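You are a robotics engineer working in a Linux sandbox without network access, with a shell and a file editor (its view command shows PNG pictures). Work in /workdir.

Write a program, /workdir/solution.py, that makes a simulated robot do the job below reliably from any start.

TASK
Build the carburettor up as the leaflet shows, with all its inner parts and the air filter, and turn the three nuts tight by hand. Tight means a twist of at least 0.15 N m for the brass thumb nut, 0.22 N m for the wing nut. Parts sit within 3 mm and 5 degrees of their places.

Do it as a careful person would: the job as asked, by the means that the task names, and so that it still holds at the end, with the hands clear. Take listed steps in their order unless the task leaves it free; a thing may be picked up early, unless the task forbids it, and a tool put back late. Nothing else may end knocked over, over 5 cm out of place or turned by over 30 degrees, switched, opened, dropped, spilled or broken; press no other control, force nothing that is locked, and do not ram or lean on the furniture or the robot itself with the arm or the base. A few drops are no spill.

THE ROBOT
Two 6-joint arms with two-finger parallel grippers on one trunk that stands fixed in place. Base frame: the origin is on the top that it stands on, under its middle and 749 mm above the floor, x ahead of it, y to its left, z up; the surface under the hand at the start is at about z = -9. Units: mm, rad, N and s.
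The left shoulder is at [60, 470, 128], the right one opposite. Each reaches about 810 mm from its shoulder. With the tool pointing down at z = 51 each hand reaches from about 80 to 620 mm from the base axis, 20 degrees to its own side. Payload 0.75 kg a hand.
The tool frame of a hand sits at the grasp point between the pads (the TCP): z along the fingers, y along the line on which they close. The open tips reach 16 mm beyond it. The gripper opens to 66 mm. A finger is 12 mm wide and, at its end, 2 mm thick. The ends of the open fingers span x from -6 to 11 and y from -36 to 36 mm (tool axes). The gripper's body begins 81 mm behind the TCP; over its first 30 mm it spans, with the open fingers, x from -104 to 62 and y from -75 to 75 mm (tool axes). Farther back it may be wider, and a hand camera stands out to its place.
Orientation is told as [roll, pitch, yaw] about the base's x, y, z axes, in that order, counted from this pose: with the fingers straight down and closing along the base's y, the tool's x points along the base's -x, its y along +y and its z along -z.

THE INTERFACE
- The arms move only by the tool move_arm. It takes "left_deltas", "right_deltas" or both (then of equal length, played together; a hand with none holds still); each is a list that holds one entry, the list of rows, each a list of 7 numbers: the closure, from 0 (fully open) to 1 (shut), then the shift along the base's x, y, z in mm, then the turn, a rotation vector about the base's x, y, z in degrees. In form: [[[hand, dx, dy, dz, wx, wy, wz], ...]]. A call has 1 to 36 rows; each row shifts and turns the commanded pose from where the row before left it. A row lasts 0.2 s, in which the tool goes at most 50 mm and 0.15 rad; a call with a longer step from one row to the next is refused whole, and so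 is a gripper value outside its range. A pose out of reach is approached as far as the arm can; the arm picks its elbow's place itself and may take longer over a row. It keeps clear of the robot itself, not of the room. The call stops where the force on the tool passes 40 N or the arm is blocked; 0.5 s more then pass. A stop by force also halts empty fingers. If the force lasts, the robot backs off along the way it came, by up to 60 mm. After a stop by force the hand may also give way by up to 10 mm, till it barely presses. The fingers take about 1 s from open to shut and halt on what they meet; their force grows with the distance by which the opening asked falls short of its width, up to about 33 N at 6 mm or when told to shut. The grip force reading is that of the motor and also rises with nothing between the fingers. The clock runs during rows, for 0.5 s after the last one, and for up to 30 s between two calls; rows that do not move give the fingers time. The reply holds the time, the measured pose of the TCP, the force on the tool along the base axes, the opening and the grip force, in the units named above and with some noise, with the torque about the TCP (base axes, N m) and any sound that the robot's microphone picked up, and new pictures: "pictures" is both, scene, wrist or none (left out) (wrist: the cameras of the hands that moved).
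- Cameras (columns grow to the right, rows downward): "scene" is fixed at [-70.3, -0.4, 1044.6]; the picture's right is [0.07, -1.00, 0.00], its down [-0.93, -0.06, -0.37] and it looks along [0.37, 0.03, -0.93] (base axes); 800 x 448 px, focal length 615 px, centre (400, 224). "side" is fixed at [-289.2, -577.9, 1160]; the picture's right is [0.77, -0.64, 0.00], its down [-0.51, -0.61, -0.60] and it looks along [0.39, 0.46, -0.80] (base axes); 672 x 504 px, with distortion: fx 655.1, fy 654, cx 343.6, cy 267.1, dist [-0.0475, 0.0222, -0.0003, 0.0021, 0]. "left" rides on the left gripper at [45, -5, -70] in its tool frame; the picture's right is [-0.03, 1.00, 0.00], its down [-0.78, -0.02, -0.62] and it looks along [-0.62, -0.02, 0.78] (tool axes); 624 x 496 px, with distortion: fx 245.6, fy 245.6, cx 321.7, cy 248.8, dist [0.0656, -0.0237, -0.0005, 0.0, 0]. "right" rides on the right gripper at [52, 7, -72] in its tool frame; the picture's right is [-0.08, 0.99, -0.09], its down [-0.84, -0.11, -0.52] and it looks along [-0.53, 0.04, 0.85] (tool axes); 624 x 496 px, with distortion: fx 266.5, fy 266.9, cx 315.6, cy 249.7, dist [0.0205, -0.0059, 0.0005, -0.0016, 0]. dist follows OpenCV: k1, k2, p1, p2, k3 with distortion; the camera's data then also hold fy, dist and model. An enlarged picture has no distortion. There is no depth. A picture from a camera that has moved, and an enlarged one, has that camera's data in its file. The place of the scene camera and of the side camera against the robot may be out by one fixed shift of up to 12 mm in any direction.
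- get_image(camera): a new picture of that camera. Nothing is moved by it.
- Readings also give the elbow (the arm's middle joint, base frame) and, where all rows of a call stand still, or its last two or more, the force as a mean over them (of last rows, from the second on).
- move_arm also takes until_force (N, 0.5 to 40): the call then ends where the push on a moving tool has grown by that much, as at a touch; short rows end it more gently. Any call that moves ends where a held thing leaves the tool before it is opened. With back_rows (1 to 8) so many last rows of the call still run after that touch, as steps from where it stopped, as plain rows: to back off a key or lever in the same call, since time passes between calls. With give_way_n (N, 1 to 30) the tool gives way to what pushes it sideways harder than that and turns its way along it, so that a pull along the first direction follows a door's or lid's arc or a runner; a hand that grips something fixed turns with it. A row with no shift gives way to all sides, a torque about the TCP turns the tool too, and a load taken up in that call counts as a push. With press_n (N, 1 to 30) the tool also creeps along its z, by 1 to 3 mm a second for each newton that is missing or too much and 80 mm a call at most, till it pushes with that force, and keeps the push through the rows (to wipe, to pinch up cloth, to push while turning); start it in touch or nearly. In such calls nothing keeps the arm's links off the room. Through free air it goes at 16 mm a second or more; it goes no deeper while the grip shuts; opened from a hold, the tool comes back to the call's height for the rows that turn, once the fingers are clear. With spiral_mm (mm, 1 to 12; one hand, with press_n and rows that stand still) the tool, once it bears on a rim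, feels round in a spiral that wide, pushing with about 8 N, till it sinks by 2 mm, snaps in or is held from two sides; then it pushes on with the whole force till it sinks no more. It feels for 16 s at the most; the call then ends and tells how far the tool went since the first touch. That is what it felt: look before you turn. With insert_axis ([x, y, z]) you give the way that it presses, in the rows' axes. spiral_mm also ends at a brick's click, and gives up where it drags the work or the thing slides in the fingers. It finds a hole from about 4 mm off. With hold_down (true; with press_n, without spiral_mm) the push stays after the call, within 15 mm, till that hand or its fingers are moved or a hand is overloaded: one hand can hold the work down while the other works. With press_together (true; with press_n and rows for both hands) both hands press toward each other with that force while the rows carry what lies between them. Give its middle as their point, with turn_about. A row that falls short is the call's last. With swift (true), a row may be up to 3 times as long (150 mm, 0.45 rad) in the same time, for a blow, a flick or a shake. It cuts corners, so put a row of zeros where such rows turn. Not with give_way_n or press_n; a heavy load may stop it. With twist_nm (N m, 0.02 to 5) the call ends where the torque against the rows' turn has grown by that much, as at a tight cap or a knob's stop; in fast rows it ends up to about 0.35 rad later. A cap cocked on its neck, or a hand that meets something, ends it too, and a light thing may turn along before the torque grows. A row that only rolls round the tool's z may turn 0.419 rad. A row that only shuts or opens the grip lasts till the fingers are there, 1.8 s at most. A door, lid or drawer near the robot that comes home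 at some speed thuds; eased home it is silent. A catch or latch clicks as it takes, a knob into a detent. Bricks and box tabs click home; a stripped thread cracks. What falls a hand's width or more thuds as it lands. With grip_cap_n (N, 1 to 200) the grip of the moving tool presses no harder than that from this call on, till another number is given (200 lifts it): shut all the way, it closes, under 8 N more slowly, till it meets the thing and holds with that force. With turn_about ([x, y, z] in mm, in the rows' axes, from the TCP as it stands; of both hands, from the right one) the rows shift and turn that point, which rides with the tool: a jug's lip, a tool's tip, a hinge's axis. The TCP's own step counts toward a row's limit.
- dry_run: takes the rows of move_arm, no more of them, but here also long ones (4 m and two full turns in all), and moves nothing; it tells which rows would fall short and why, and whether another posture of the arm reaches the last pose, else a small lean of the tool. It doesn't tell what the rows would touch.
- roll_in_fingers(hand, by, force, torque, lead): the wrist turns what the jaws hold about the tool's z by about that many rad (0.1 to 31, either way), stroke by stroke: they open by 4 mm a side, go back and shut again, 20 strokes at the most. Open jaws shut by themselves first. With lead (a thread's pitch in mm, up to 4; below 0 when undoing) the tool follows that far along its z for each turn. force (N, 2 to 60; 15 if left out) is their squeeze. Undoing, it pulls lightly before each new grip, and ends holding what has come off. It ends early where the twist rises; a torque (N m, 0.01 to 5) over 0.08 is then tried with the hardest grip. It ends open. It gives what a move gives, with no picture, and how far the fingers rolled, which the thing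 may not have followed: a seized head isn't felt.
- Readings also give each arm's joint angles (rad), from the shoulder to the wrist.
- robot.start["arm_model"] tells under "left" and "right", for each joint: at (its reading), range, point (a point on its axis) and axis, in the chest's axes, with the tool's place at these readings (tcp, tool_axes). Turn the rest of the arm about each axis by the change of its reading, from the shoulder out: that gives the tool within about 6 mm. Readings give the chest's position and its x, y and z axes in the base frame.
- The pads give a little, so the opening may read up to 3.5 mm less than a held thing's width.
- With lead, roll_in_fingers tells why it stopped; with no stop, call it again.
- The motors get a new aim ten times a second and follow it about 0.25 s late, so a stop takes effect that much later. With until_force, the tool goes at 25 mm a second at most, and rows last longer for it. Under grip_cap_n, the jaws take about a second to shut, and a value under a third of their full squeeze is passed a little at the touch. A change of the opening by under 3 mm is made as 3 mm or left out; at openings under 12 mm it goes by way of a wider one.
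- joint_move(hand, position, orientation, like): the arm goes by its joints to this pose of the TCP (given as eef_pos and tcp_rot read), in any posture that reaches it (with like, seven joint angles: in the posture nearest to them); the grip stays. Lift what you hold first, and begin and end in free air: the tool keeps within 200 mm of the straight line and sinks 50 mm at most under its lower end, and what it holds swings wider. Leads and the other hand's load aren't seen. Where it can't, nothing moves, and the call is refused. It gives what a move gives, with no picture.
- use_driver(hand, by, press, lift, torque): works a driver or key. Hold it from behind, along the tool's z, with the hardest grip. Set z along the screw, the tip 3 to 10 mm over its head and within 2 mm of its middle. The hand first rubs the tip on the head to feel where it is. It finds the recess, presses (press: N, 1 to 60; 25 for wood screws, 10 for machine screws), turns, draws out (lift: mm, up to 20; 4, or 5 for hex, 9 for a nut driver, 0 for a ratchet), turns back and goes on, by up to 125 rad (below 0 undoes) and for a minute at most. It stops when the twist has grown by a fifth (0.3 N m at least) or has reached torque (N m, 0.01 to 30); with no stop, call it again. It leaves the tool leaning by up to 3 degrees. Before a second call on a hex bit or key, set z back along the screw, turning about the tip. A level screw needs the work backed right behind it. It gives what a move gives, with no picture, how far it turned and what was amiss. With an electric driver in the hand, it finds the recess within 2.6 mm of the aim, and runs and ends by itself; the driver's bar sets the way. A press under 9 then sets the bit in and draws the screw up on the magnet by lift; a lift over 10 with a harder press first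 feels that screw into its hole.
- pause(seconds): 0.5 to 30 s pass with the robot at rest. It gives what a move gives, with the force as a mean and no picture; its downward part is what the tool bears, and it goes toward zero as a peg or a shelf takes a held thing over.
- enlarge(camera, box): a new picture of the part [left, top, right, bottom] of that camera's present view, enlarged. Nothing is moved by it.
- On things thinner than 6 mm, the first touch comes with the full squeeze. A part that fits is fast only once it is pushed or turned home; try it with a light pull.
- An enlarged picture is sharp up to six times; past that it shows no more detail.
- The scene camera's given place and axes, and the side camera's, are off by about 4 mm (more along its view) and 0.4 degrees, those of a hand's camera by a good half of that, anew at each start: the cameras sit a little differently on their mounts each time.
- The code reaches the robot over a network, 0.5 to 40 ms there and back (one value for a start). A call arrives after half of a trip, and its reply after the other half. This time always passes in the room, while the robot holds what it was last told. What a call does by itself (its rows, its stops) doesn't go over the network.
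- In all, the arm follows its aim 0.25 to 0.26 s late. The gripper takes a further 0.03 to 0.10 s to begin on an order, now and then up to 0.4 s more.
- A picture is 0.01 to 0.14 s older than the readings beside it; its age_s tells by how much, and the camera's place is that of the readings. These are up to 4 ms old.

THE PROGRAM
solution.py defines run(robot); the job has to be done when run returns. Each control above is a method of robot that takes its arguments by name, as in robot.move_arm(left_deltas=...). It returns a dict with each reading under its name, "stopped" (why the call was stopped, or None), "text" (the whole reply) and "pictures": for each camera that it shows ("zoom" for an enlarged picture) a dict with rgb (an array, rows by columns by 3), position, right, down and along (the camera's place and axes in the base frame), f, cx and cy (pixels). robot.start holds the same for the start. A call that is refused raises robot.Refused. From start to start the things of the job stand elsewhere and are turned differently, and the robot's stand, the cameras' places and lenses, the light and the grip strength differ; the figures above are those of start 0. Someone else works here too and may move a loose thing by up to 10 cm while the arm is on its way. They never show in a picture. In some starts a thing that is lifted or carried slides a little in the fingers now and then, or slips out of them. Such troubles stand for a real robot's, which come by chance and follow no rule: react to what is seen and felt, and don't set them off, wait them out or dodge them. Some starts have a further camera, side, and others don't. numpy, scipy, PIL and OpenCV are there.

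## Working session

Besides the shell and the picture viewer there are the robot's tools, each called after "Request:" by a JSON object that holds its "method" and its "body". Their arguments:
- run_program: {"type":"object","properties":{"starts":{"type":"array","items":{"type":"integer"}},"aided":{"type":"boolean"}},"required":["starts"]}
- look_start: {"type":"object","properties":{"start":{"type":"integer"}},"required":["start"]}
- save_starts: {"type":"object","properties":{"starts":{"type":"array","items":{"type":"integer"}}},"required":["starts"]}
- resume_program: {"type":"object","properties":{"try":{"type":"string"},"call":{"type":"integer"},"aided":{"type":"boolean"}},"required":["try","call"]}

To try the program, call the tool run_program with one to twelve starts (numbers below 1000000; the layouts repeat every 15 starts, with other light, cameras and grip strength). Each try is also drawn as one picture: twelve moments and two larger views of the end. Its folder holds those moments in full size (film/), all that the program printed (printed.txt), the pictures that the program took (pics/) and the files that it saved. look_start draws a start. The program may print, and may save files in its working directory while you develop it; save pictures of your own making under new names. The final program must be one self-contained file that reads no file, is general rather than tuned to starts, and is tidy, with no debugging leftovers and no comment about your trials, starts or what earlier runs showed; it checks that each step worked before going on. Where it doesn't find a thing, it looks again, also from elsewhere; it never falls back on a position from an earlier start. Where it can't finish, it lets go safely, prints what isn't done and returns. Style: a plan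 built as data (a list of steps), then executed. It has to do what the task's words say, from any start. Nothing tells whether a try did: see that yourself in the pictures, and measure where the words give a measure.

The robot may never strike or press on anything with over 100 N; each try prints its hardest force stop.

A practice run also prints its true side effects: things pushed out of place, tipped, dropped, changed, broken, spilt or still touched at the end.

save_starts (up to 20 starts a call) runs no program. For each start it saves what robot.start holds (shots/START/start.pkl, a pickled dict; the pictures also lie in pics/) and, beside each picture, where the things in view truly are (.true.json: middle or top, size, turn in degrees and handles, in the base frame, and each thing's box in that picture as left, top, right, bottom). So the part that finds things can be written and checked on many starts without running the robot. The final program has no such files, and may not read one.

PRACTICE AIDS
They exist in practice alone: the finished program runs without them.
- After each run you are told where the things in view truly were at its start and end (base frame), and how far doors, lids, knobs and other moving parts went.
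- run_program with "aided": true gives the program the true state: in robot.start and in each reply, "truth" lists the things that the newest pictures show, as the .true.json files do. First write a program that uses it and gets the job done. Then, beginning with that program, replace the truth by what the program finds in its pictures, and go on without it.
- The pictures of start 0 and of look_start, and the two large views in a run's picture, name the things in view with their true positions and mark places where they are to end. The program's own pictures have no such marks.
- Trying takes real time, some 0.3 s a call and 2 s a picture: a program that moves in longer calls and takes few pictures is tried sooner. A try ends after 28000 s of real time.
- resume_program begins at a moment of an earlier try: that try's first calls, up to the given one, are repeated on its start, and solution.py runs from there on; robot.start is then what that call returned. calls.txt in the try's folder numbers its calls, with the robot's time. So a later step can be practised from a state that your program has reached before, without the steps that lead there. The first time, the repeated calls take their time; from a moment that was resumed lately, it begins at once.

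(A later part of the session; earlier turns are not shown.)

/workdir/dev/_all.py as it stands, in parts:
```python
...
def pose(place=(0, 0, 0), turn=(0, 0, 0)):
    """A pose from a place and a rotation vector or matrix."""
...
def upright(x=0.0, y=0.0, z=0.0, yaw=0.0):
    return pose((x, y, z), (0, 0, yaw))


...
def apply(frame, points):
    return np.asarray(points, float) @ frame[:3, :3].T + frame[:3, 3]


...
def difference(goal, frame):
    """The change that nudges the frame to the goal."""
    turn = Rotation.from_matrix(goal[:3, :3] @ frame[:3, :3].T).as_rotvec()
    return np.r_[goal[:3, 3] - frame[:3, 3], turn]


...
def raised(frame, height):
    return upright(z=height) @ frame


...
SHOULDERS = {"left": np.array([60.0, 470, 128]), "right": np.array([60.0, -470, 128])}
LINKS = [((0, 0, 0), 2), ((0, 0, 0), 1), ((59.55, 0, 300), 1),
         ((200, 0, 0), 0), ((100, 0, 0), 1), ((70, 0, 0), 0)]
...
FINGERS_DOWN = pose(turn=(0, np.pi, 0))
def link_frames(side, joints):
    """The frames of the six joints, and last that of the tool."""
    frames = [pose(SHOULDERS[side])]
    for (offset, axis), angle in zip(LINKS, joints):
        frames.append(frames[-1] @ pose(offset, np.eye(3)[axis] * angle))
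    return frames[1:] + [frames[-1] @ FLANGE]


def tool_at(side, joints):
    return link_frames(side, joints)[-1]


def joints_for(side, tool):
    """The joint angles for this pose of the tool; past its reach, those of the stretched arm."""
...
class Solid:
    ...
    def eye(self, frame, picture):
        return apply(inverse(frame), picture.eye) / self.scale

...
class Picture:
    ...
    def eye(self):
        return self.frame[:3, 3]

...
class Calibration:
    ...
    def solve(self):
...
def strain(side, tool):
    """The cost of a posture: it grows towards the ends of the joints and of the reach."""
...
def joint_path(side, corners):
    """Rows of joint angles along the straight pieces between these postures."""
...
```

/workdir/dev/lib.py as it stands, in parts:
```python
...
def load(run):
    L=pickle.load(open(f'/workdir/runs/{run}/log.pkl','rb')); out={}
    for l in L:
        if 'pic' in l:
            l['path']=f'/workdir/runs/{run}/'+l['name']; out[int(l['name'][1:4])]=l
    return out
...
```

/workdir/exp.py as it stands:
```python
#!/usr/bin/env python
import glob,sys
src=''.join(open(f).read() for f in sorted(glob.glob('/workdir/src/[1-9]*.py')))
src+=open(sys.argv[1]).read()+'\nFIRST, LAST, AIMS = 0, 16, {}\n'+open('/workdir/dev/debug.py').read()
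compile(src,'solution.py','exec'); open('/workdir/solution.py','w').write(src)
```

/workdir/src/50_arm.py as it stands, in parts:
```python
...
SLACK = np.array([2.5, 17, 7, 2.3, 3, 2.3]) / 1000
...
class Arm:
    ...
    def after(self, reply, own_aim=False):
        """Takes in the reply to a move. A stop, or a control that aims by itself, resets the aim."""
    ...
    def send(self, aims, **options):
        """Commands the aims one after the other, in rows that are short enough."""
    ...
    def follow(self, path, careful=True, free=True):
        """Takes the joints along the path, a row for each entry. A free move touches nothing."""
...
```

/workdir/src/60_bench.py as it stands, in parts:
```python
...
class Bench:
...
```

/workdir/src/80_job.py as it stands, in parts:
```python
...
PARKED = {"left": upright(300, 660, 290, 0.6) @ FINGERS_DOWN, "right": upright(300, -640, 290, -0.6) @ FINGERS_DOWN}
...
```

```bash
cd /workdir; ./lg 011_start0 3 11 11 | grep -E "follow|travel|reply r" | sed 's/slack.*//' | sed -n '10,24p'; ./lg 011_start22 2 10 10 | grep -v follow | cut -c1-150; ./lg 011_start22 1 0 9 | grep -E "seat|down to" | uniq -f3 | cut -c1-75 | paste - - - ; cat runs/011_*/log.txt | grep settled | awk '{print $3}' | sort | uniq -c;  cat runs/011_*/log.txt | grep TEXT | cut -d'|' -f3 | sed 's/[0-9.]\+/N/g' | sort | uniq -c | sort -rn | head
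```

```text
433|   follow r 7 miss [-2.83 -3.4 1.77] q [ -0.68 30.58 -12.51 0.59 -11.53 11.69] way [ 1. 1. 1. -1. -1. 1.] 
434|    reply r F [0.4, 0.1, 3.6] T [-0.17, 0.11, 0.02] gap 54.20 0.10
434|   follow r 7 miss [-1.2 -0.95 -0.64] q [ 2.59 1.05 -3.2 -6.28 -2.26 12.81] way [-1. 1. 1. 1. -1. -1.] 
435|    reply r F [0.6, -0.7, 5.2] T [-0.11, 0.14, 0.0] gap 54.20 0.10
435|   follow r 7 miss [0.5 0.05 0.26] q [ 2.34 1.55 -0.28 -0.65 1.31 1.65] way [-1. 1. 1. 1. -1. -1.] 
436|    reply r F [1.2, -1.2, 6.9] T [-0.08, 0.26, 0.02] gap 39.40 33.20
437|    reply r F [0.5, 2.7, -9.0] T [0.18, -0.06, -0.05] gap 39.40 33.20
437|   follow r 5 miss [0.91 1.71 2.84] q [-1.79 10.84 2.76 0.06 1.35 -7.58] way [-0. -1. -1. -1. 1. 1.] 
437|  travel left [172.38 258.36 178.01] spare 10.02 rows 4
438|   follow l 4 miss [-0.37 0.75 2.68] q [ 1.54 12.48 -0.38 -2.51 -0.93 -4.2 ] way [-1. -1. 1. 1. 1. -1.] 
438|  travel right [255.62 59.18 165.87] spare 5.25 rows 15
439|    reply r F [-4.7, -13.8, -4.9] T [0.08, -0.11, -0.08] gap 39.60 33.00
439|   follow r 15 miss [ -7.12 11.28 -35.52] q [-22.9 -57.32 -12.94 10.1 44.87 -44.9 ] way [ 1. 1. -1. 1. 1. -1.] 
440|    reply r F [5.0, 16.0, 3.6] T [-0.29, -0.18, 0.06] gap 39.60 32.50
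440|   follow r 4 miss [ -3.98 9.45 -15.05] q [-11.78 -40.46 21.79 -3.51 14.66 -12.44] way [-1. -1. 1. 1. -1. -1.] 
420|STEP 10 gasket t=614 cpu=82
420|  plan gasket 11.70 left [-1.17 0.82 -0.5 -0.31 0.86 0.68] tilt 27.51
420|  travel right [ 300. -640. 290.] spare 10.02 rows 22
421|  travel left [ 260.87 -122.83 71.19] spare 10.02 rows 30
423|  pic 247 inspect gasket 0.84 [ 3.9 0.26 0.95 -0.49 -0.3 -0.63]
425|  settled 1 [0.02 0.81 0.3 ]
426|  pic 248 inspect gasket 0.82 [ 0.03 -0.14 -0.25 -0.15 -0.05 0.21]
429|  settled 2 [ 0.13 -0. 1.26]
429|  at grip left [-0.56 0.14 -1.13]
430|  shut 20.10 of 19.59
431|  watcher 6.59 [ 127.5 -132.01 197.87]
431|  travel right [ 127.5 -132.01 197.87] spare 3.12 rows 23
432|  travel left [316.23 57.05 135.49] spare -17.65 rows 9
432|CRASH Traceback (most recent call last): File "solution.py", line 1694, in run try: _run(robot) ~~~~^^^^^^^ File "solution.py", line 1635, in run 
432|END t=648 cpu=84
80|  down to 20.36 left [-0.37 0.04 0.13 0.04 0.16 -0.06]	81|  down to 6.00 left [-0.8 -0.01 -0.43 0.15 0.08 0.36]	88|  pic 39 seat 0.66 [-0.09 0.1 0.06 0.14 -0.23 0. ]
114|  down to 20.26 left [ 0.05 0.61 -1.21 -0.06 0.1 -0.15]	115|  down to 6.00 left [-0.09 0.12 -0.87 0.08 -0.04 -0.19]	122|  pic 61 seat 0.68 [ 0.07 -0.49 0.19 -1.32 -0.48 0. ]
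143|  down to 0.67 left [-0.16 0.43 -0.1 0.07 0.11 -0.04]	144|  down to 0.00 left [-0.12 0.36 -0.71 0.05 0.11 -0.04]	151|  pic 79 seat 0.67 [-0.44 -0.35 0.1 -0.14 0.03 4.49]
175|  down to 0.66 left [-0.17 0.21 0.1 -0.01 0.01 -0.05]	176|  down to 0.00 left [-0.39 0.31 0.12 0.11 0.06 0.06]	183|  pic 101 seat 0.66 [-0.1 -0.46 0.16 0.03 0.08 -0.78]
215|  down to 19.86 left [-0.64 0.1 -1.93 0.23 0.39 0.07]	216|  down to 0.00 left [-1.09 -0.33 -1.67 0.07 0.13 0.01]	223|  pic 123 seat 0.82 [ 0.15 0.2 -0.42 -0.94 0.03 0. ]
254|  down to 19.88 left [ 0.06 -0.28 -0.87 0.04 0.11 -0.05]	255|  down to 0.00 left [-0.2 -0.65 -0.86 0.22 0.32 0.21]	262|  pic 149 seat 0.80 [ 0.19 -0.17 -0.4 -0.32 -0.02 0. ]
297|  down to 20.26 left [-0.75 0.22 -1.32 0.06 0.12 -0.04]	298|  down to 18.00 left [-0.53 0.33 -0.81 0.15 0.31 0.3 ]	305|  pic 175 seat 0.61 [-0.48 0.82 5.62 -2.15 -1.01 0. ]
334|  down to 5.33 left [-0.05 0.43 -1.58 0.21 0.09 -0.04]	335|  down to 0.00 left [-0.56 0.36 -6.58 0.54 0.37 0.29]	342|  pic 197 seat 0.73 [-0.08 -0.28 7.31 0.09 1.1 0. ]
369|  down to 20.23 left [-0.3 0.22 -0.69 0.11 0.12 0.06]	370|  down to 0.00 left [-0.4 0.37 -0.27 -0.15 0.02 0.11]	377|  pic 219 seat 0.79 [ 0.06 -0.08 0.05 0.63 -0.24 0. ]
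412|  down to 20.28 left [ 0.32 0.07 -0.84 0.16 0.16 -0.06]	413|  down to 10.00 left [ 0.24 -0.01 -0.92 0.16 0.3 0.16]	420|  pic 245 seat 0.54 [ 1.67 0.3 0.23 -0.24 -3.29 -0.1 ]
     38 1
     16 2
     16 3
     12 4
     11 5
```

```bash
cd /workdir; for r in 011_start0 011_start22; do ./lg $r 3 | grep -E "follow r" | sed 's/  *follow r//; s/\.\([0-9]\)[0-9]/.\1/g; s/\. / /g' | head -$([ $r = 011_start0 ] && echo 44 || echo 12); echo; done
```

```text
2| 23 miss [-0.1 -3.0 5.9 ] q [ 20.3 -15.5 35.5 -17.8 -29.6 17.5 ] way [-1 -1 1 -1 -1 -1.] slack [ 2.5 17 7 2.3 3 2.3]
40| 25 miss [-5.0 -0.8 -2.8] q [ -4.2 7.1 -19.2 -11.1 7.1 -1.0] way [ 1 1 -1 -1 -1 1.] slack [ 2.5 17 7 2.3 3 2.3]
43| 4 miss [-2.6 -0.0 -1.1 ] q [-3.7 2.9 -8.4 -1.7 2.5 -2.7] way [-1 1 -1 1 1 1.] slack [ 2.5 17 7 2.3 3 2.3]
46| 13 miss [-0.8 0.9 -0.7] q [ -3.0 -55.1 102.1 1.6 -73.8 -15.5] way [ 1 1 -1 0 1 -1.] slack [ 2.5 17 7 2.3 3 2.3]
48| 22 miss [0.8 0.4 0.3] q [ -7.5 32.9 -59.6 24.8 53.2 4.1] way [-1 1 -1 1 1 1.] slack [ 2.5 17 7 2.3 3 2.3]
50| 18 miss [ 1.6 -0.5 -3.5] q [ 8.2 -22.6 25.0 -9.6 -33.4 -7.6] way [-1 -1 1 1 -1 -1.] slack [ 2.5 17 7 2.3 3 2.3]
52| 25 miss [ 0.3 -2.7 7.2] q [ 14.4 8.4 15.7 -11.2 5.2 15.6] way [-1 -1 1 -1 1 1.] slack [ 2.5 17 7 2.3 3 2.3]
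64| 20 miss [-5.2 -6.6 3.1] q [ 3.4 40.9 -22.3 -26.9 -7.5 43.0] way [ 1 -1 1 -1 -1 1.] slack [ 2.5 17 7 2.3 3 2.3]
93| 4 miss [-3.1 -0.9 -1.2] q [ -5.6 5.6 -10.0 -6.1 6 22.3] way [ 1 1 -1 -1 -1 1.] slack [ 2.5 17 7 2.3 3 2.3]
238| 5 miss [ 2.0 -1.6 4.3] q [ 6.8 15.2 0.9 4.9 -3.1 0.6] way [-1 -1 1 -1 1 1.] slack [ 2.5 17 7 2.3 3 2.3]
315| 7 miss [ -2.7 -1.5 -12.4] q [ -6.6 -20.1 -6.7 16.5 -3.8 -28.7] way [-1 1 -1 1 1 -1.] slack [ 2.5 17 7 2.3 3 2.3]
344| 6 miss [0.2 2.6 8.0] q [ 4.2 13.7 7.8 -19.5 4.3 26.8] way [ 1 -1 1 -1 -1 1.] slack [ 2.5 17 7 2.3 3 2.3]
391| 7 miss [-1.7 -4.9 -5.3] q [ -1.1 -4.5 -11.7 10.7 -2.5 -9.2] way [-1 1 1 1 -1 -1.] slack [ 2.5 17 7 2.3 3 2.3]
393| 2 miss [-0.3 -1.3 -1.4] q [ -1.5 -2.0 -2.0 7.1 -1.1 -10.1] way [-0 1 1 1 -1 -1.] slack [ 2.5 17 7 2.3 3 2.3]
394| 7 miss [-1.5 0.1 -0.3] q [-4.4 1.3 -3.2 1.3 2.9 4.7] way [-1 1 1 1 -1 -1.] slack [ 2.5 17 7 2.3 3 2.3]
395| 7 miss [-0.9 -0.0 -0.1] q [-0.5 -0.6 0.4 -3.2 -3.4 3.5] way [-1 1 1 1 -1 -1.] slack [ 2.5 17 7 2.3 3 2.3]
398| 2 miss [-0.2 0.5 0.6] q [-1.3 -0.0 2.8 0.5 -3.8 -5.7] way [ 1 1 1 0 -1 -1.] slack [ 2.5 17 7 2.3 3 2.3]
399| 7 miss [-1.1 -1.2 -1.4] q [-0.6 0.9 -7.8 -2.5 6.4 3.1] way [-1 1 1 1 -1 -1.] slack [ 2.1 17 7 2.3 3 2.3 ]
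400| 7 miss [0.5 0.2 0.5] q [ 1.5 0.7 1.0 -2.0 -0.4 2.9] way [-1 1 1 1 -1 -1.] slack [ 2.3 17 7 2.3 3 2.3 ]
402| 5 miss [1.7 0.0 0.0] q [ 1.9 -0.7 1.4 4.9 2.5 -4.6] way [-0 -1 -1 -1 1 1.] slack [ 2.3 17 7 2.3 3 2.3 ]
404| 10 miss [-0.3 4.4 -9.2 ] q [ -6.9 -20.1 4.9 7.3 14.1 -27.2] way [ 1 1 -1 -1 1 1.] slack [ 2.3 17.1 6.6 1.0 3.6 1.1]
405| 3 miss [-0.1 1.3 -7.2] q [ -2.0 -15.8 4.2 1.8 2.0 -7.7] way [-1 -1 1 1 -1 -1.] slack [ 2.3 17.1 6.6 1.0 3.6 1.1]
408| 7 miss [-0.0 0.0 -0.6] q [-2.4 0.5 -2.5 6.5 3.6 2.1] way [-1 1 1 1 -1 -1.] slack [ 2.8 21.1 7.7 1.5 3.1 3.0]
411| 7 miss [-0.0 -0.4 -0.1] q [ 1.6 1.4 -3.2 -3.8 1.1 -1.0] way [-1 1 1 1 -1 -1.] slack [ 2.8 21.2 7.7 1.5 3.1 3.0]
412| 7 miss [-0.2 -0.5 -0.6] q [ 0.5 0.2 -2.2 -1.3 -0.6 4.8] way [-1 1 1 1 -1 -1.] slack [ 2.8 21.2 7.7 1.5 3.1 3.0]
413| 7 miss [ 0.5 0.9 -0.2] q [ 0.2 -3.0 4.2 -0.2 0.7 3.2] way [-1 1 1 1 -1 -1.] slack [ 2.8 21.2 7.7 1.5 3.1 3.0]
414| 7 miss [-0.0 -0.4 0.4] q [-0.1 2.8 -3.2 1.3 1.3 -3.4] way [-1 1 1 1 -1 -1.] slack [ 2.8 21.2 7.7 1.5 3.1 3.0]
415| 7 miss [-0.4 0.1 -1.6] q [-1.5 -2.2 -1.1 2.0 1.3 -2.8] way [-1 1 1 1 -1 -1.] slack [ 2.8 21.2 7.7 1.5 3.1 3.0]
418| 3 miss [ 0.4 -0.1 1.5 ] q [ 1.5 -1.1 7.0 -1.7 -8.3 0.0] way [-0 1 1 0 -1 -1.] slack [ 2.8 21.2 7.7 1.5 3.1 3.0]
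419| 2 miss [-0.1 -0.0 1.4] q [-1.1 0.5 4.3 2.7 -5.6 -3.4] way [ 1 0 1 -1 -1 -1.] slack [ 2.8 21.2 7.7 1.5 3.1 3.0]
423| 5 miss [0.6 1.4 0.8] q [ 0.8 -6.6 14.2 -2.3 -7.7 -10.6] way [ 0 -1 -1 -1 1 1.] slack [ 2.8 21.2 7.7 1.5 3.1 3.0]
427| 14 miss [ 3.3 -2.0 13.7] q [ 30.3 45.1 18.8 -7.5 -23.6 39.8] way [-1 -1 1 -1 -1 1.] slack [ 2.8 22.9 4.1 1.5 1.2 0.9]
429| 5 miss [-0.8 -2.1 1.0] q [ -0.9 7.3 0.7 5.2 -12.9 10.5] way [ 1 1 1 1 -1 1.] slack [ 2.8 22.9 4.1 1.5 1.2 0.9]
430| 7 miss [-1.1 -0.7 0.2] q [-0.9 1.8 0.1 -1.4 -7.0 0.0] way [-1 1 1 1 -1 -1.] slack [ 2.6 24.7 4.1 2.8 1.2 0.9]
433| 7 miss [-2.8 -3.4 1.7] q [ -0.6 30.5 -12.5 0.5 -11.5 11.6] way [ 1 1 1 -1 -1 1.] slack [ 2.8 24.7 4.1 2.8 1.2 0.9]
434| 7 miss [-1.2 -0.9 -0.6] q [ 2.5 1.0 -3.2 -6.2 -2.2 12.8] way [-1 1 1 1 -1 -1.] slack [ 2.6 24.7 4.1 2.6 1.2 3.8]
435| 7 miss [0.5 0.0 0.2] q [ 2.3 1.5 -0.2 -0.6 1.3 1.6] way [-1 1 1 1 -1 -1.] slack [ 2.0 24.7 4.1 1.1 1.2 0.9]
437| 5 miss [0.9 1.7 2.8] q [-1.7 10.8 2.7 0.0 1.3 -7.5] way [-0 -1 -1 -1 1 1.] slack [ 2.0 24.7 4.1 1.1 1.2 0.9]
439| 15 miss [ -7.1 11.2 -35.5] q [-22.9 -57.3 -12.9 10.1 44.8 -44.9 ] way [ 1 1 -1 1 1 -1.] slack [ 2.0 22.0 3.4 1.1 1.5 0.9]
440| 4 miss [ -3.9 9.4 -15.0] q [-11.7 -40.4 21.7 -3.5 14.6 -12.4] way [-1 -1 1 1 -1 -1.] slack [ 2.0 22.0 3.4 1.1 1.5 0.9]
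443| 7 miss [ 0.2 -0.2 -14.1] q [ -2.5 -21.2 -6.5 9.0 5.0 -10.3] way [-1 -1 1 1 -1 -1.] slack [ 4.5 29.5 8.9 1.1 1.2 0.9]
444| 7 miss [ 0.9 0.0 -7.8] q [ 2.3 -13.2 -1.8 -2.2 2.6 0.4] way [-1 -1 1 1 -1 -1.] slack [ 4.5 29.5 8.9 1.1 1.2 0.9]
445| 7 miss [ 0.3 0.0 -1.5] q [ 1.0 -4.3 2.7 -1.2 -2.2 -0.1] way [-1 -1 1 1 -1 -1.] slack [ 4.5 29.5 8.9 1.1 1.2 0.9]
446| 7 miss [-0.1 0.1 -0.5] q [ 0.0 -5.0 7.3 -0.7 -6.9 -1.9] way [-1 -1 1 1 -1 -1.] slack [ 4.5 29.5 8.9 1.1 1.2 0.9]

2| 9 miss [ 1.8 -0.6 0.8] q [-4.5 -4.4 7.1 4.0 0.3 -2.7] way [-1 -1 1 -1 -1 -1.] slack [ 2.5 17 7 2.3 3 2.3]
40| 25 miss [-0.5 0.2 -9.6] q [ -0.4 -10.4 -12.5 -1.6 6.9 -5.5 ] way [ 1 1 -1 1 -1 1.] slack [ 2.5 17 7 2.3 3 2.3]
43| 4 miss [-0.2 -2.4 -3.3] q [ 1.8 4.1 -16.5 -1.0 3.6 9.0] way [-1 1 -1 1 1 1.] slack [ 2.5 17 7 2.3 3 2.3]
46| 12 miss [ 2.8 -0.6 -0.9] q [ 9.7 -14.1 23.2 -14.0 -16.4 3.4] way [ 1 1 -1 -1 1 -1.] slack [ 2.5 17 7 2.3 3 2.3]
48| 22 miss [ 1.0 -1.0 3.4] q [ -7.8 -2.5 17.4 29.9 -15.2 -11.0] way [-1 -1 1 -1 -1 1.] slack [ 2.5 17 7 2.3 3 2.3]
50| 18 miss [-0.0 0.1 -5.9 ] q [ 6.7 -2.9 -19.7 -24.4 15.3 8.2] way [-1 -1 1 1 -1 -1.] slack [ 2.5 17 7 2.3 3 2.3]
52| 25 miss [-1.7 0.9 8.2] q [-4.2 19.4 9 7.8 0.3 -1.4] way [-1 -1 1 -1 1 1.] slack [ 2.5 17 7 2.3 3 2.3]
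63| 20 miss [-1.9 -3.9 0.1] q [ 0.6 19.9 -19.8 -3.8 9.5 1.7 ] way [ 1 -1 1 1 -1 1.] slack [ 2.5 17 7 2.3 3 2.3]
353| 5 miss [ 0.3 1.0 -5.0] q [ -5.5 -13.2 1.4 16.4 -0.1 -17.0] way [ 1 1 -1 -1 1 1.] slack [ 2.5 17 7 2.3 3 2.3]
421| 22 miss [2.0 0.5 4.1] q [-0.7 -0.6 14.4 -7.5 -3.9 6.4 ] way [-1 -1 -1 1 1 -1.] slack [ 2.5 17 7 2.3 3 2.3]
432| 23 miss [-1.2 -2.4 0.6] q [-7.3 7.2 -5.0 7.4 -5.7 -4.3] way [ 1 -1 1 -1 -1 1.] slack [ 2.5 17 7 2.3 3 2.3]
```

```bash
cd /workdir; cat > dev/e2.py <<'E'

def run(robot):
    import pickle
    b=Bench(robot); L=[]; rng=np.random.default_rng(0)
    for side,a in b.arms.items():
        P=raised(a.aim,20)
        a.after(robot.joint_move(hand=side,position=P[:3,3].round(1).tolist(),orientation=Rotation.from_matrix((P@FINGERS_DOWN)[:3,:3]).as_euler("xyz").tolist())); a.aim=P
        a.follow(joint_path(side,[a.joints,joints_for(side,PARKED[side])]),careful=False)
    for side,a in b.arms.items():
        s=-1 if side=="left" else 1
        def go(tag,qs,way):
            r=a.send([tool_at(side,x) for x in list(qs)+[qs[-1]]]); L.append((side,tag,qs[-1],a.joints,way,r["stopped"]))
        for k in range(16):
            while True:
                h=s*rng.uniform(0,1.2); d=rng.uniform(200,640); p=SHOULDERS[side]+[d*np.cos(h),d*np.sin(h),70]
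                T=upright(*p,h+rng.uniform(-.5,.5))@pose(turn=(0,-rng.choice([0,0,.2,.4]),0))@upright(yaw=rng.uniform(-1,1))@FINGERS_DOWN
                if p[0]<380 and strain(side,T)<3: break
            q=joints_for(side,T); q0=joints_for(side,a.aim)
            go("fast",joint_path(side,[q0,q]),np.sign(q-q0))
            w=rng.choice([-1,1],6); v=w*(SLACK*2+.03)
            go("slow",[q-v,q-v,q-v*.75,q-v*.5,q-v*.25,q],w)
        a.follow(joint_path(side,[a.joints,joints_for(side,PARKED[side])]),careful=False)
    pickle.dump(L,open("L.pkl","wb"))
E
./exp.py dev/e2.py
```

```text
(no output)
```

Request:
{"method": "run_program", "body": {"starts": [0,22], "aided": true}}

```text
start 0: the program ran to its end; ended at 4 s after 3 calls; force stops 0; side effects: none; picture: runs/012_start0/film.png
truly, at the start (base frame, mm): brass emulsion tube middle [250.0, 320.0, 13.0], turned -96.0 degrees; brass emulsion tube middle [246.0, 284.0, 13.0], turned -96.0 degrees; pump spring middle [242.0, 246.0, 3.0], turned -96.0 degrees; pump plunger middle [239.0, 209.0, 5.0], turned -96.0 degrees; fuel strainer middle [256.0, 412.0, 9.0], turned -95.0 degrees; grey choke tube middle [326.0, 205.0, 6.0], turned -94.0 degrees; grey choke tube middle [323.0, 267.0, 6.0], turned -100.0 degrees; booster venturi middle [333.0, 342.0, -2.0], turned -91.0 degrees; booster venturi middle [368.0, 430.0, -2.0], turned -94.0 degrees; brass float middle [421.0, 176.0, 6.0], turned -69.0 degrees; green gasket middle [228.0, -121.0, 2.0], turned -96.0 degrees; top cover middle [166.0, -316.0, 28.0], turned -118.0 degrees; filter element middle [445.0, 308.0, 10.0], turned -109.0 degrees; filter lid middle [408.0, -123.0, -1.0], turned -79.0 degrees; brass thumb nut middle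 [423.0, -258.0, 0.0], turned -90.0 degrees; brass thumb nut middle [378.0, -329.0, 0.0], turned -124.0 degrees
truly, at the end (base frame, mm): brass emulsion tube middle [250.0, 320.0, 13.0], turned -96.0 degrees; brass emulsion tube middle [246.0, 284.0, 13.0], turned -96.0 degrees; pump spring middle [242.0, 246.0, 3.0], turned -96.0 degrees; pump plunger middle [239.0, 209.0, 5.0], turned -96.0 degrees; fuel strainer middle [256.0, 412.0, 9.0], turned -95.0 degrees; grey choke tube middle [326.0, 205.0, 6.0], turned -94.0 degrees; grey choke tube middle [323.0, 267.0, 6.0], turned -100.0 degrees; booster venturi middle [333.0, 342.0, -2.0], turned -91.0 degrees; booster venturi middle [368.0, 430.0, -2.0], turned -94.0 degrees; brass float middle [421.0, 176.0, 6.0], turned -69.0 degrees; green gasket middle [228.0, -121.0, 2.0], turned -96.0 degrees; top cover middle [166.0, -316.0, 28.0], turned -118.0 degrees; filter element middle [445.0, 308.0, 10.0], turned -109.0 degrees; filter lid middle [408.0, -123.0, -1.0], turned -79.0 degrees; brass thumb nut middle [423.0, -258.0, 0.0], turned -90.0 degrees; brass thumb nut middle [378.0, -329.0, 0.0], turned -124.0 degrees
n=Rotation.from_matrix((P@FINGERS_DOWN)[:3,:3]).as_euler("xyz").tolist())); a.aim=P
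            ~~~~~~~~~~~~~~~~^^^^^^^^^^^^^^^^^^^^^^^^^^^^^^^^^^^^^^^^^^^^^^^^^^^^^^^^^^^^^^^^^^^^^^^^^^^^^^^^^^^^^^^^^^^^^^^^^^^^^^^^^^^^^^^^^^^^^^^^^^^^^^^^^
  File "solution.py", line 1705, in call
    return getattr(s.robot, name)(**k)
           ~~~~~~~~~~~~~~~~~~~~~~^^^^^
           ~~~~~~~~~~~~^^
Refused: it found no way there; nothing moved

start 22: the program ran to its end; ended at 160 s after 70 calls; force stops 0; side effects: none; picture: runs/012_start22/film.png
truly, at the start (base frame, mm): brass emulsion tube middle [289.0, 335.0, 15.0], turned -97.0 degrees; brass emulsion tube middle [285.0, 302.0, 15.0], turned -97.0 degrees; pump spring middle [281.0, 267.0, 5.0], turned -97.0 degrees; pump plunger middle [276.0, 231.0, 7.0], turned -97.0 degrees; fuel strainer middle [237.0, 419.0, 11.0], turned -133.0 degrees; grey choke tube middle [324.0, 218.0, 8.0], turned -94.0 degrees; grey choke tube middle [336.0, 281.0, 8.0], turned -105.0 degrees; booster venturi middle [402.0, 302.0, 1.0], turned -102.0 degrees; booster venturi middle [469.0, 328.0, 1.0], turned -132.0 degrees; brass float middle [489.0, 99.0, 8.0], turned -110.0 degrees; green gasket middle [258.0, -102.0, 5.0], turned -97.0 degrees; top cover middle [228.0, -317.0, 29.0], turned -113.0 degrees; filter element middle [515.0, 222.0, 11.0], turned -103.0 degrees; filter lid middle [468.0, -75.0, 2.0], turned -78.0 degrees; brass thumb nut middle [469.0, -206.0, 3.0], turned -61.0 degrees; brass thumb nut middle [360.0, -208.0, 3.0], turned -121.0 degrees
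truly, at the end (base frame, mm): brass emulsion tube middle [289.0, 335.0, 15.0], turned -97.0 degrees; brass emulsion tube middle [285.0, 302.0, 15.0], turned -97.0 degrees; pump spring middle [281.0, 267.0, 5.0], turned -97.0 degrees; pump plunger middle [276.0, 231.0, 7.0], turned -97.0 degrees; fuel strainer middle [237.0, 419.0, 11.0], turned -133.0 degrees; grey choke tube middle [324.0, 218.0, 8.0], turned -94.0 degrees; grey choke tube middle [336.0, 281.0, 8.0], turned -105.0 degrees; booster venturi middle [402.0, 302.0, 1.0], turned -102.0 degrees; booster venturi middle [469.0, 328.0, 1.0], turned -132.0 degrees; brass float middle [489.0, 99.0, 8.0], turned -110.0 degrees; green gasket middle [258.0, -102.0, 5.0], turned -97.0 degrees; top cover middle [228.0, -317.0, 29.0], turned -113.0 degrees; filter element middle [515.0, 222.0, 11.0], turned -103.0 degrees; filter lid middle [468.0, -75.0, 2.0], turned -78.0 degrees; brass thumb nut middle [469.0, -206.0, 3.0], turned -61.0 degrees; brass thumb nut middle [360.0, -208.0, 3.0], turned -121.0 degrees
```

```bash
cd /workdir/dev; cat > t25.py <<'E'
from lib import *
np.set_printoptions(precision=1,linewidth=250)
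for run in('012_start0','012_start22'):
  L=pickle.load(open(f'../runs/{run}/L.pkl','rb'))
  for side in SHOULDERS:
    X=[l for l in L if l[0]==side]; print(run,side,[l[5] for l in X if l[5]])
    E=np.array([l[2]-l[3] for l in X])*1e3; W=np.array([l[4] for l in X]); F=np.array([l[1]=='fast' for l in X])
    def arms(q,p):
        fr=link_frames(side,q); P=apply(fr[-1],p)
        return [-np.cross(f[:3,ax],P-f[:3,3])[2]/1000 for f,(_,ax) in zip(fr,LINKS)]
    G=np.array([arms(l[3],(0,0,-100)) for l in X]); Gx=np.array([arms(l[3],(100,0,-100)) for l in X])-G
    for j in range(6):
        g=G[:,j] if j<5 else Gx[:,j]
        A=np.c_[np.ones(len(X)),W[:,j]*~F,W[:,j]*F,g,W[:,j]*(abs(g)-abs(g).mean())]; c=np.linalg.solve(A.T@A+1e-4*np.eye(5),A.T@E[:,j]); r=E[:,j]-A@c
        print(' ',j,c,'res %.1f %.1f'%(r[~F].std(),r[F].std()))
    if run=='012_start0' and side=='right':
        for l,e in list(zip(X,E))[1::2]: print(l[3],l[4],e.round(),difference(tool_at(side,l[2]),tool_at(side,l[3]))[:3])
E
python t25.py
```

```text
Traceback (most recent call last):
  File "/workdir/dev/t25.py", line 4, in <module>
    L=pickle.load(open(f'../runs/{run}/L.pkl','rb'))
                  ~~~~^^^^^^^^^^^^^^^^^^^^^^^^^^^^^
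FileNotFoundError: [Errno 2] No such file or directory: '../runs/012_start0/L.pkl'
```

```bash
cd /workdir/dev; sed -i "s/in('012_start0','012_start22')/in('012_start22',)/; s/run=='012_start0' and //" t25.py; python t25.py; python - <<'E'
import pickle
for s in range(8):
    r=pickle.load(open(f'/workdir/shots/{s}/start.pkl','rb')); print(s,r['left_eef_pos'],r['left_tcp_rot'],r['right_eef_pos'],r['right_tcp_rot'])
E
```

```text
012_start22 left []
  0 [-0.6  1.3  2.8  0.   0. ] res 1.3 2.7
  1 [  3.9  13.9  12.9 -58.7  26.2] res 1.3 1.0
  2 [-16.1   8.6   6.4  34.1   0.1] res 2.1 2.4
  3 [  -0.4    3.2    1.  -214.6  190.2] res 1.8 1.6
  4 [ -0.2   4.5   2.9 -61.9 131.8] res 1.9 2.8
  5 [  -0.1    0.7    4.4 -251.1 -204.1] res 2.6 3.4
012_start22 right []
  0 [-0.3  1.7  3.   0.   0. ] res 1.3 2.3
  1 [  4.2  14.8  13.7 -57.5  29.6] res 2.0 2.5
  2 [ 11.4   5.9   7.7 -59.1   9.9] res 2.6 3.0
  3 [  0.    2.    1.9 -66.   42.3] res 2.0 1.6
  4 [ -0.6   3.3   1.2 -60.   -2.7] res 2.7 1.8
  5 [  1.8   1.6   3.3 185.2 173.6] res 2.8 3.1
[ 1.   0.4 -0.5  0.   1.7  0.7] [-1  1 -1 -1 -1  1] [ -3. -10.  -7.  -2.  -8.   5.] [2.7 1.1 6.7]
[ 1.  -0.1  0.2 -0.   1.2 -0.4] [ 1 -1 -1 -1 -1 -1] [ -0. -31. -13.   1.  -4.  -2.] [ 0.9  1.8 15.9]
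[ 0.7 -0.4  0.5 -0.   1.5  1.1] [-1  1 -1  1 -1 -1] [ -2.   1. -11.   3.  -8.   0.] [3.2 2.7 2.9]
[ 1.1  0.2 -0.1 -0.   1.5  0. ] [ 1 -1  1  1  1  1] [  2. -38.   2.   3.   3.   2.] [-2.8 -2.5 15.3]
[ 0.5 -0.4  0.5 -0.   1.5  0.2] [ 1 -1 -1  1  1 -1] [  4. -25. -10.   4.   0.   2.] [-0.2  1.6  8.6]
[ 1.1  0.4 -0.4  0.1  1.4 -0.5] [ 1 -1 -1 -1  1  1] [  3. -41. -14.  -0.   1.   5.] [-1.5  0.9 25.2]
[ 1.   0.2 -0.1  0.1  1.3 -1.4] [-1 -1  1 -1 -1 -1] [ -2. -38.   3.  -4.  -6.   4.] [ 0.3 -2.4 15.8]
[ 0.9 -0.1  0.3  0.   1.  -0.6] [-1 -1 -1  1 -1  1] [ -3. -31. -11.   3.  -6.   7.] [ 1.9  0.8 16.5]
[ 0.9 -0.3  0.5 -0.2  1.   0.8] [ 1  1 -1  1  1 -1] [  3.   1. -14.  -1.   2.   1.] [1.2 3.1 4.8]
[ 0.6 -0.5  0.6 -0.   1.5 -0.4] [-1  1 -1  1  1 -1] [ -1.   7. -18.   1.   8.   5.] [2.2 1.6 3.9]
[ 0.7 -0.5  0.6 -0.   1.5 -0.5] [ 1  1  1 -1 -1  1] [ 0.  2.  3.  2. -5. -1.] [ 0.   0.5 -1.5]
[ 0.7  0.1  0.1  0.   1.5 -1.3] [-1 -1 -1  1  1  1] [ -0. -35. -12.  -0.   1.   8.] [ 0.4  0.1 16.6]
[ 0.3 -0.4  0.5 -0.   1.5  1.1] [ 1  1  1  1 -1  1] [ 1.  3. -3.  4. -1.  2.] [0.7 1.2 0.1]
[ 0.5 -0.2  0.3  0.   1.5 -0.5] [-1  1 -1 -1 -1 -1] [  0.  -0. -13.  -4.  -1.  -2.] [3.4 0.7 3.8]
[ 0.6  0.1 -0.   0.   1.5 -0.4] [-1 -1 -1 -1  1 -1] [ -2. -37. -10.  -2.   1.  -3.] [ 0.5 -0.9 17.5]
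[ 0.3 -0.4  0.6  0.2  1.1  0.3] [-1  1 -1  1  1  1] [ -3.   2. -12.   5.  -2.  -1.] [3.3 1.2 4.1]
0 [280.9, 310.6, 307.3] [0.006, 0.005, 0.0] [290.2, -10.4, 243.9] [-0.01, 0.007, 0.002]
1 [358.4, 419.7, 298.1] [0.003, 0.007, 0.0] [395.1, -470.3, 204.4] [-0.002, 0.012, 0.0]
2 [330.8, 456.5, 296.8] [0.002, 0.009, 0.0] [395.9, -470.2, 204.1] [-0.001, 0.01, -0.002]
3 [308.8, 283.0, 307.2] [0.005, 0.006, -0.002] [288.0, -39.2, 282.7] [-0.012, 0.005, 0.002]
4 [329.2, 335.2, 252.4] [0.005, 0.009, 0.0] [300.2, -469.5, 326.1] [0.002, 0.005, 0.005]
5 [291.1, 301.3, 287.6] [0.009, 0.009, 0.0] [300.2, -469.4, 326.1] [0.002, 0.005, 0.0]
6 [268.3, 231.9, 335.4] [0.007, 0.005, 0.0] [289.7, -21.2, 242.5] [-0.012, 0.007, 0.001]
7 [337.0, 289.2, 301.0] [0.007, 0.009, 0.0] [395.5, -469.8, 204.4] [0.002, 0.011, -0.002]
```

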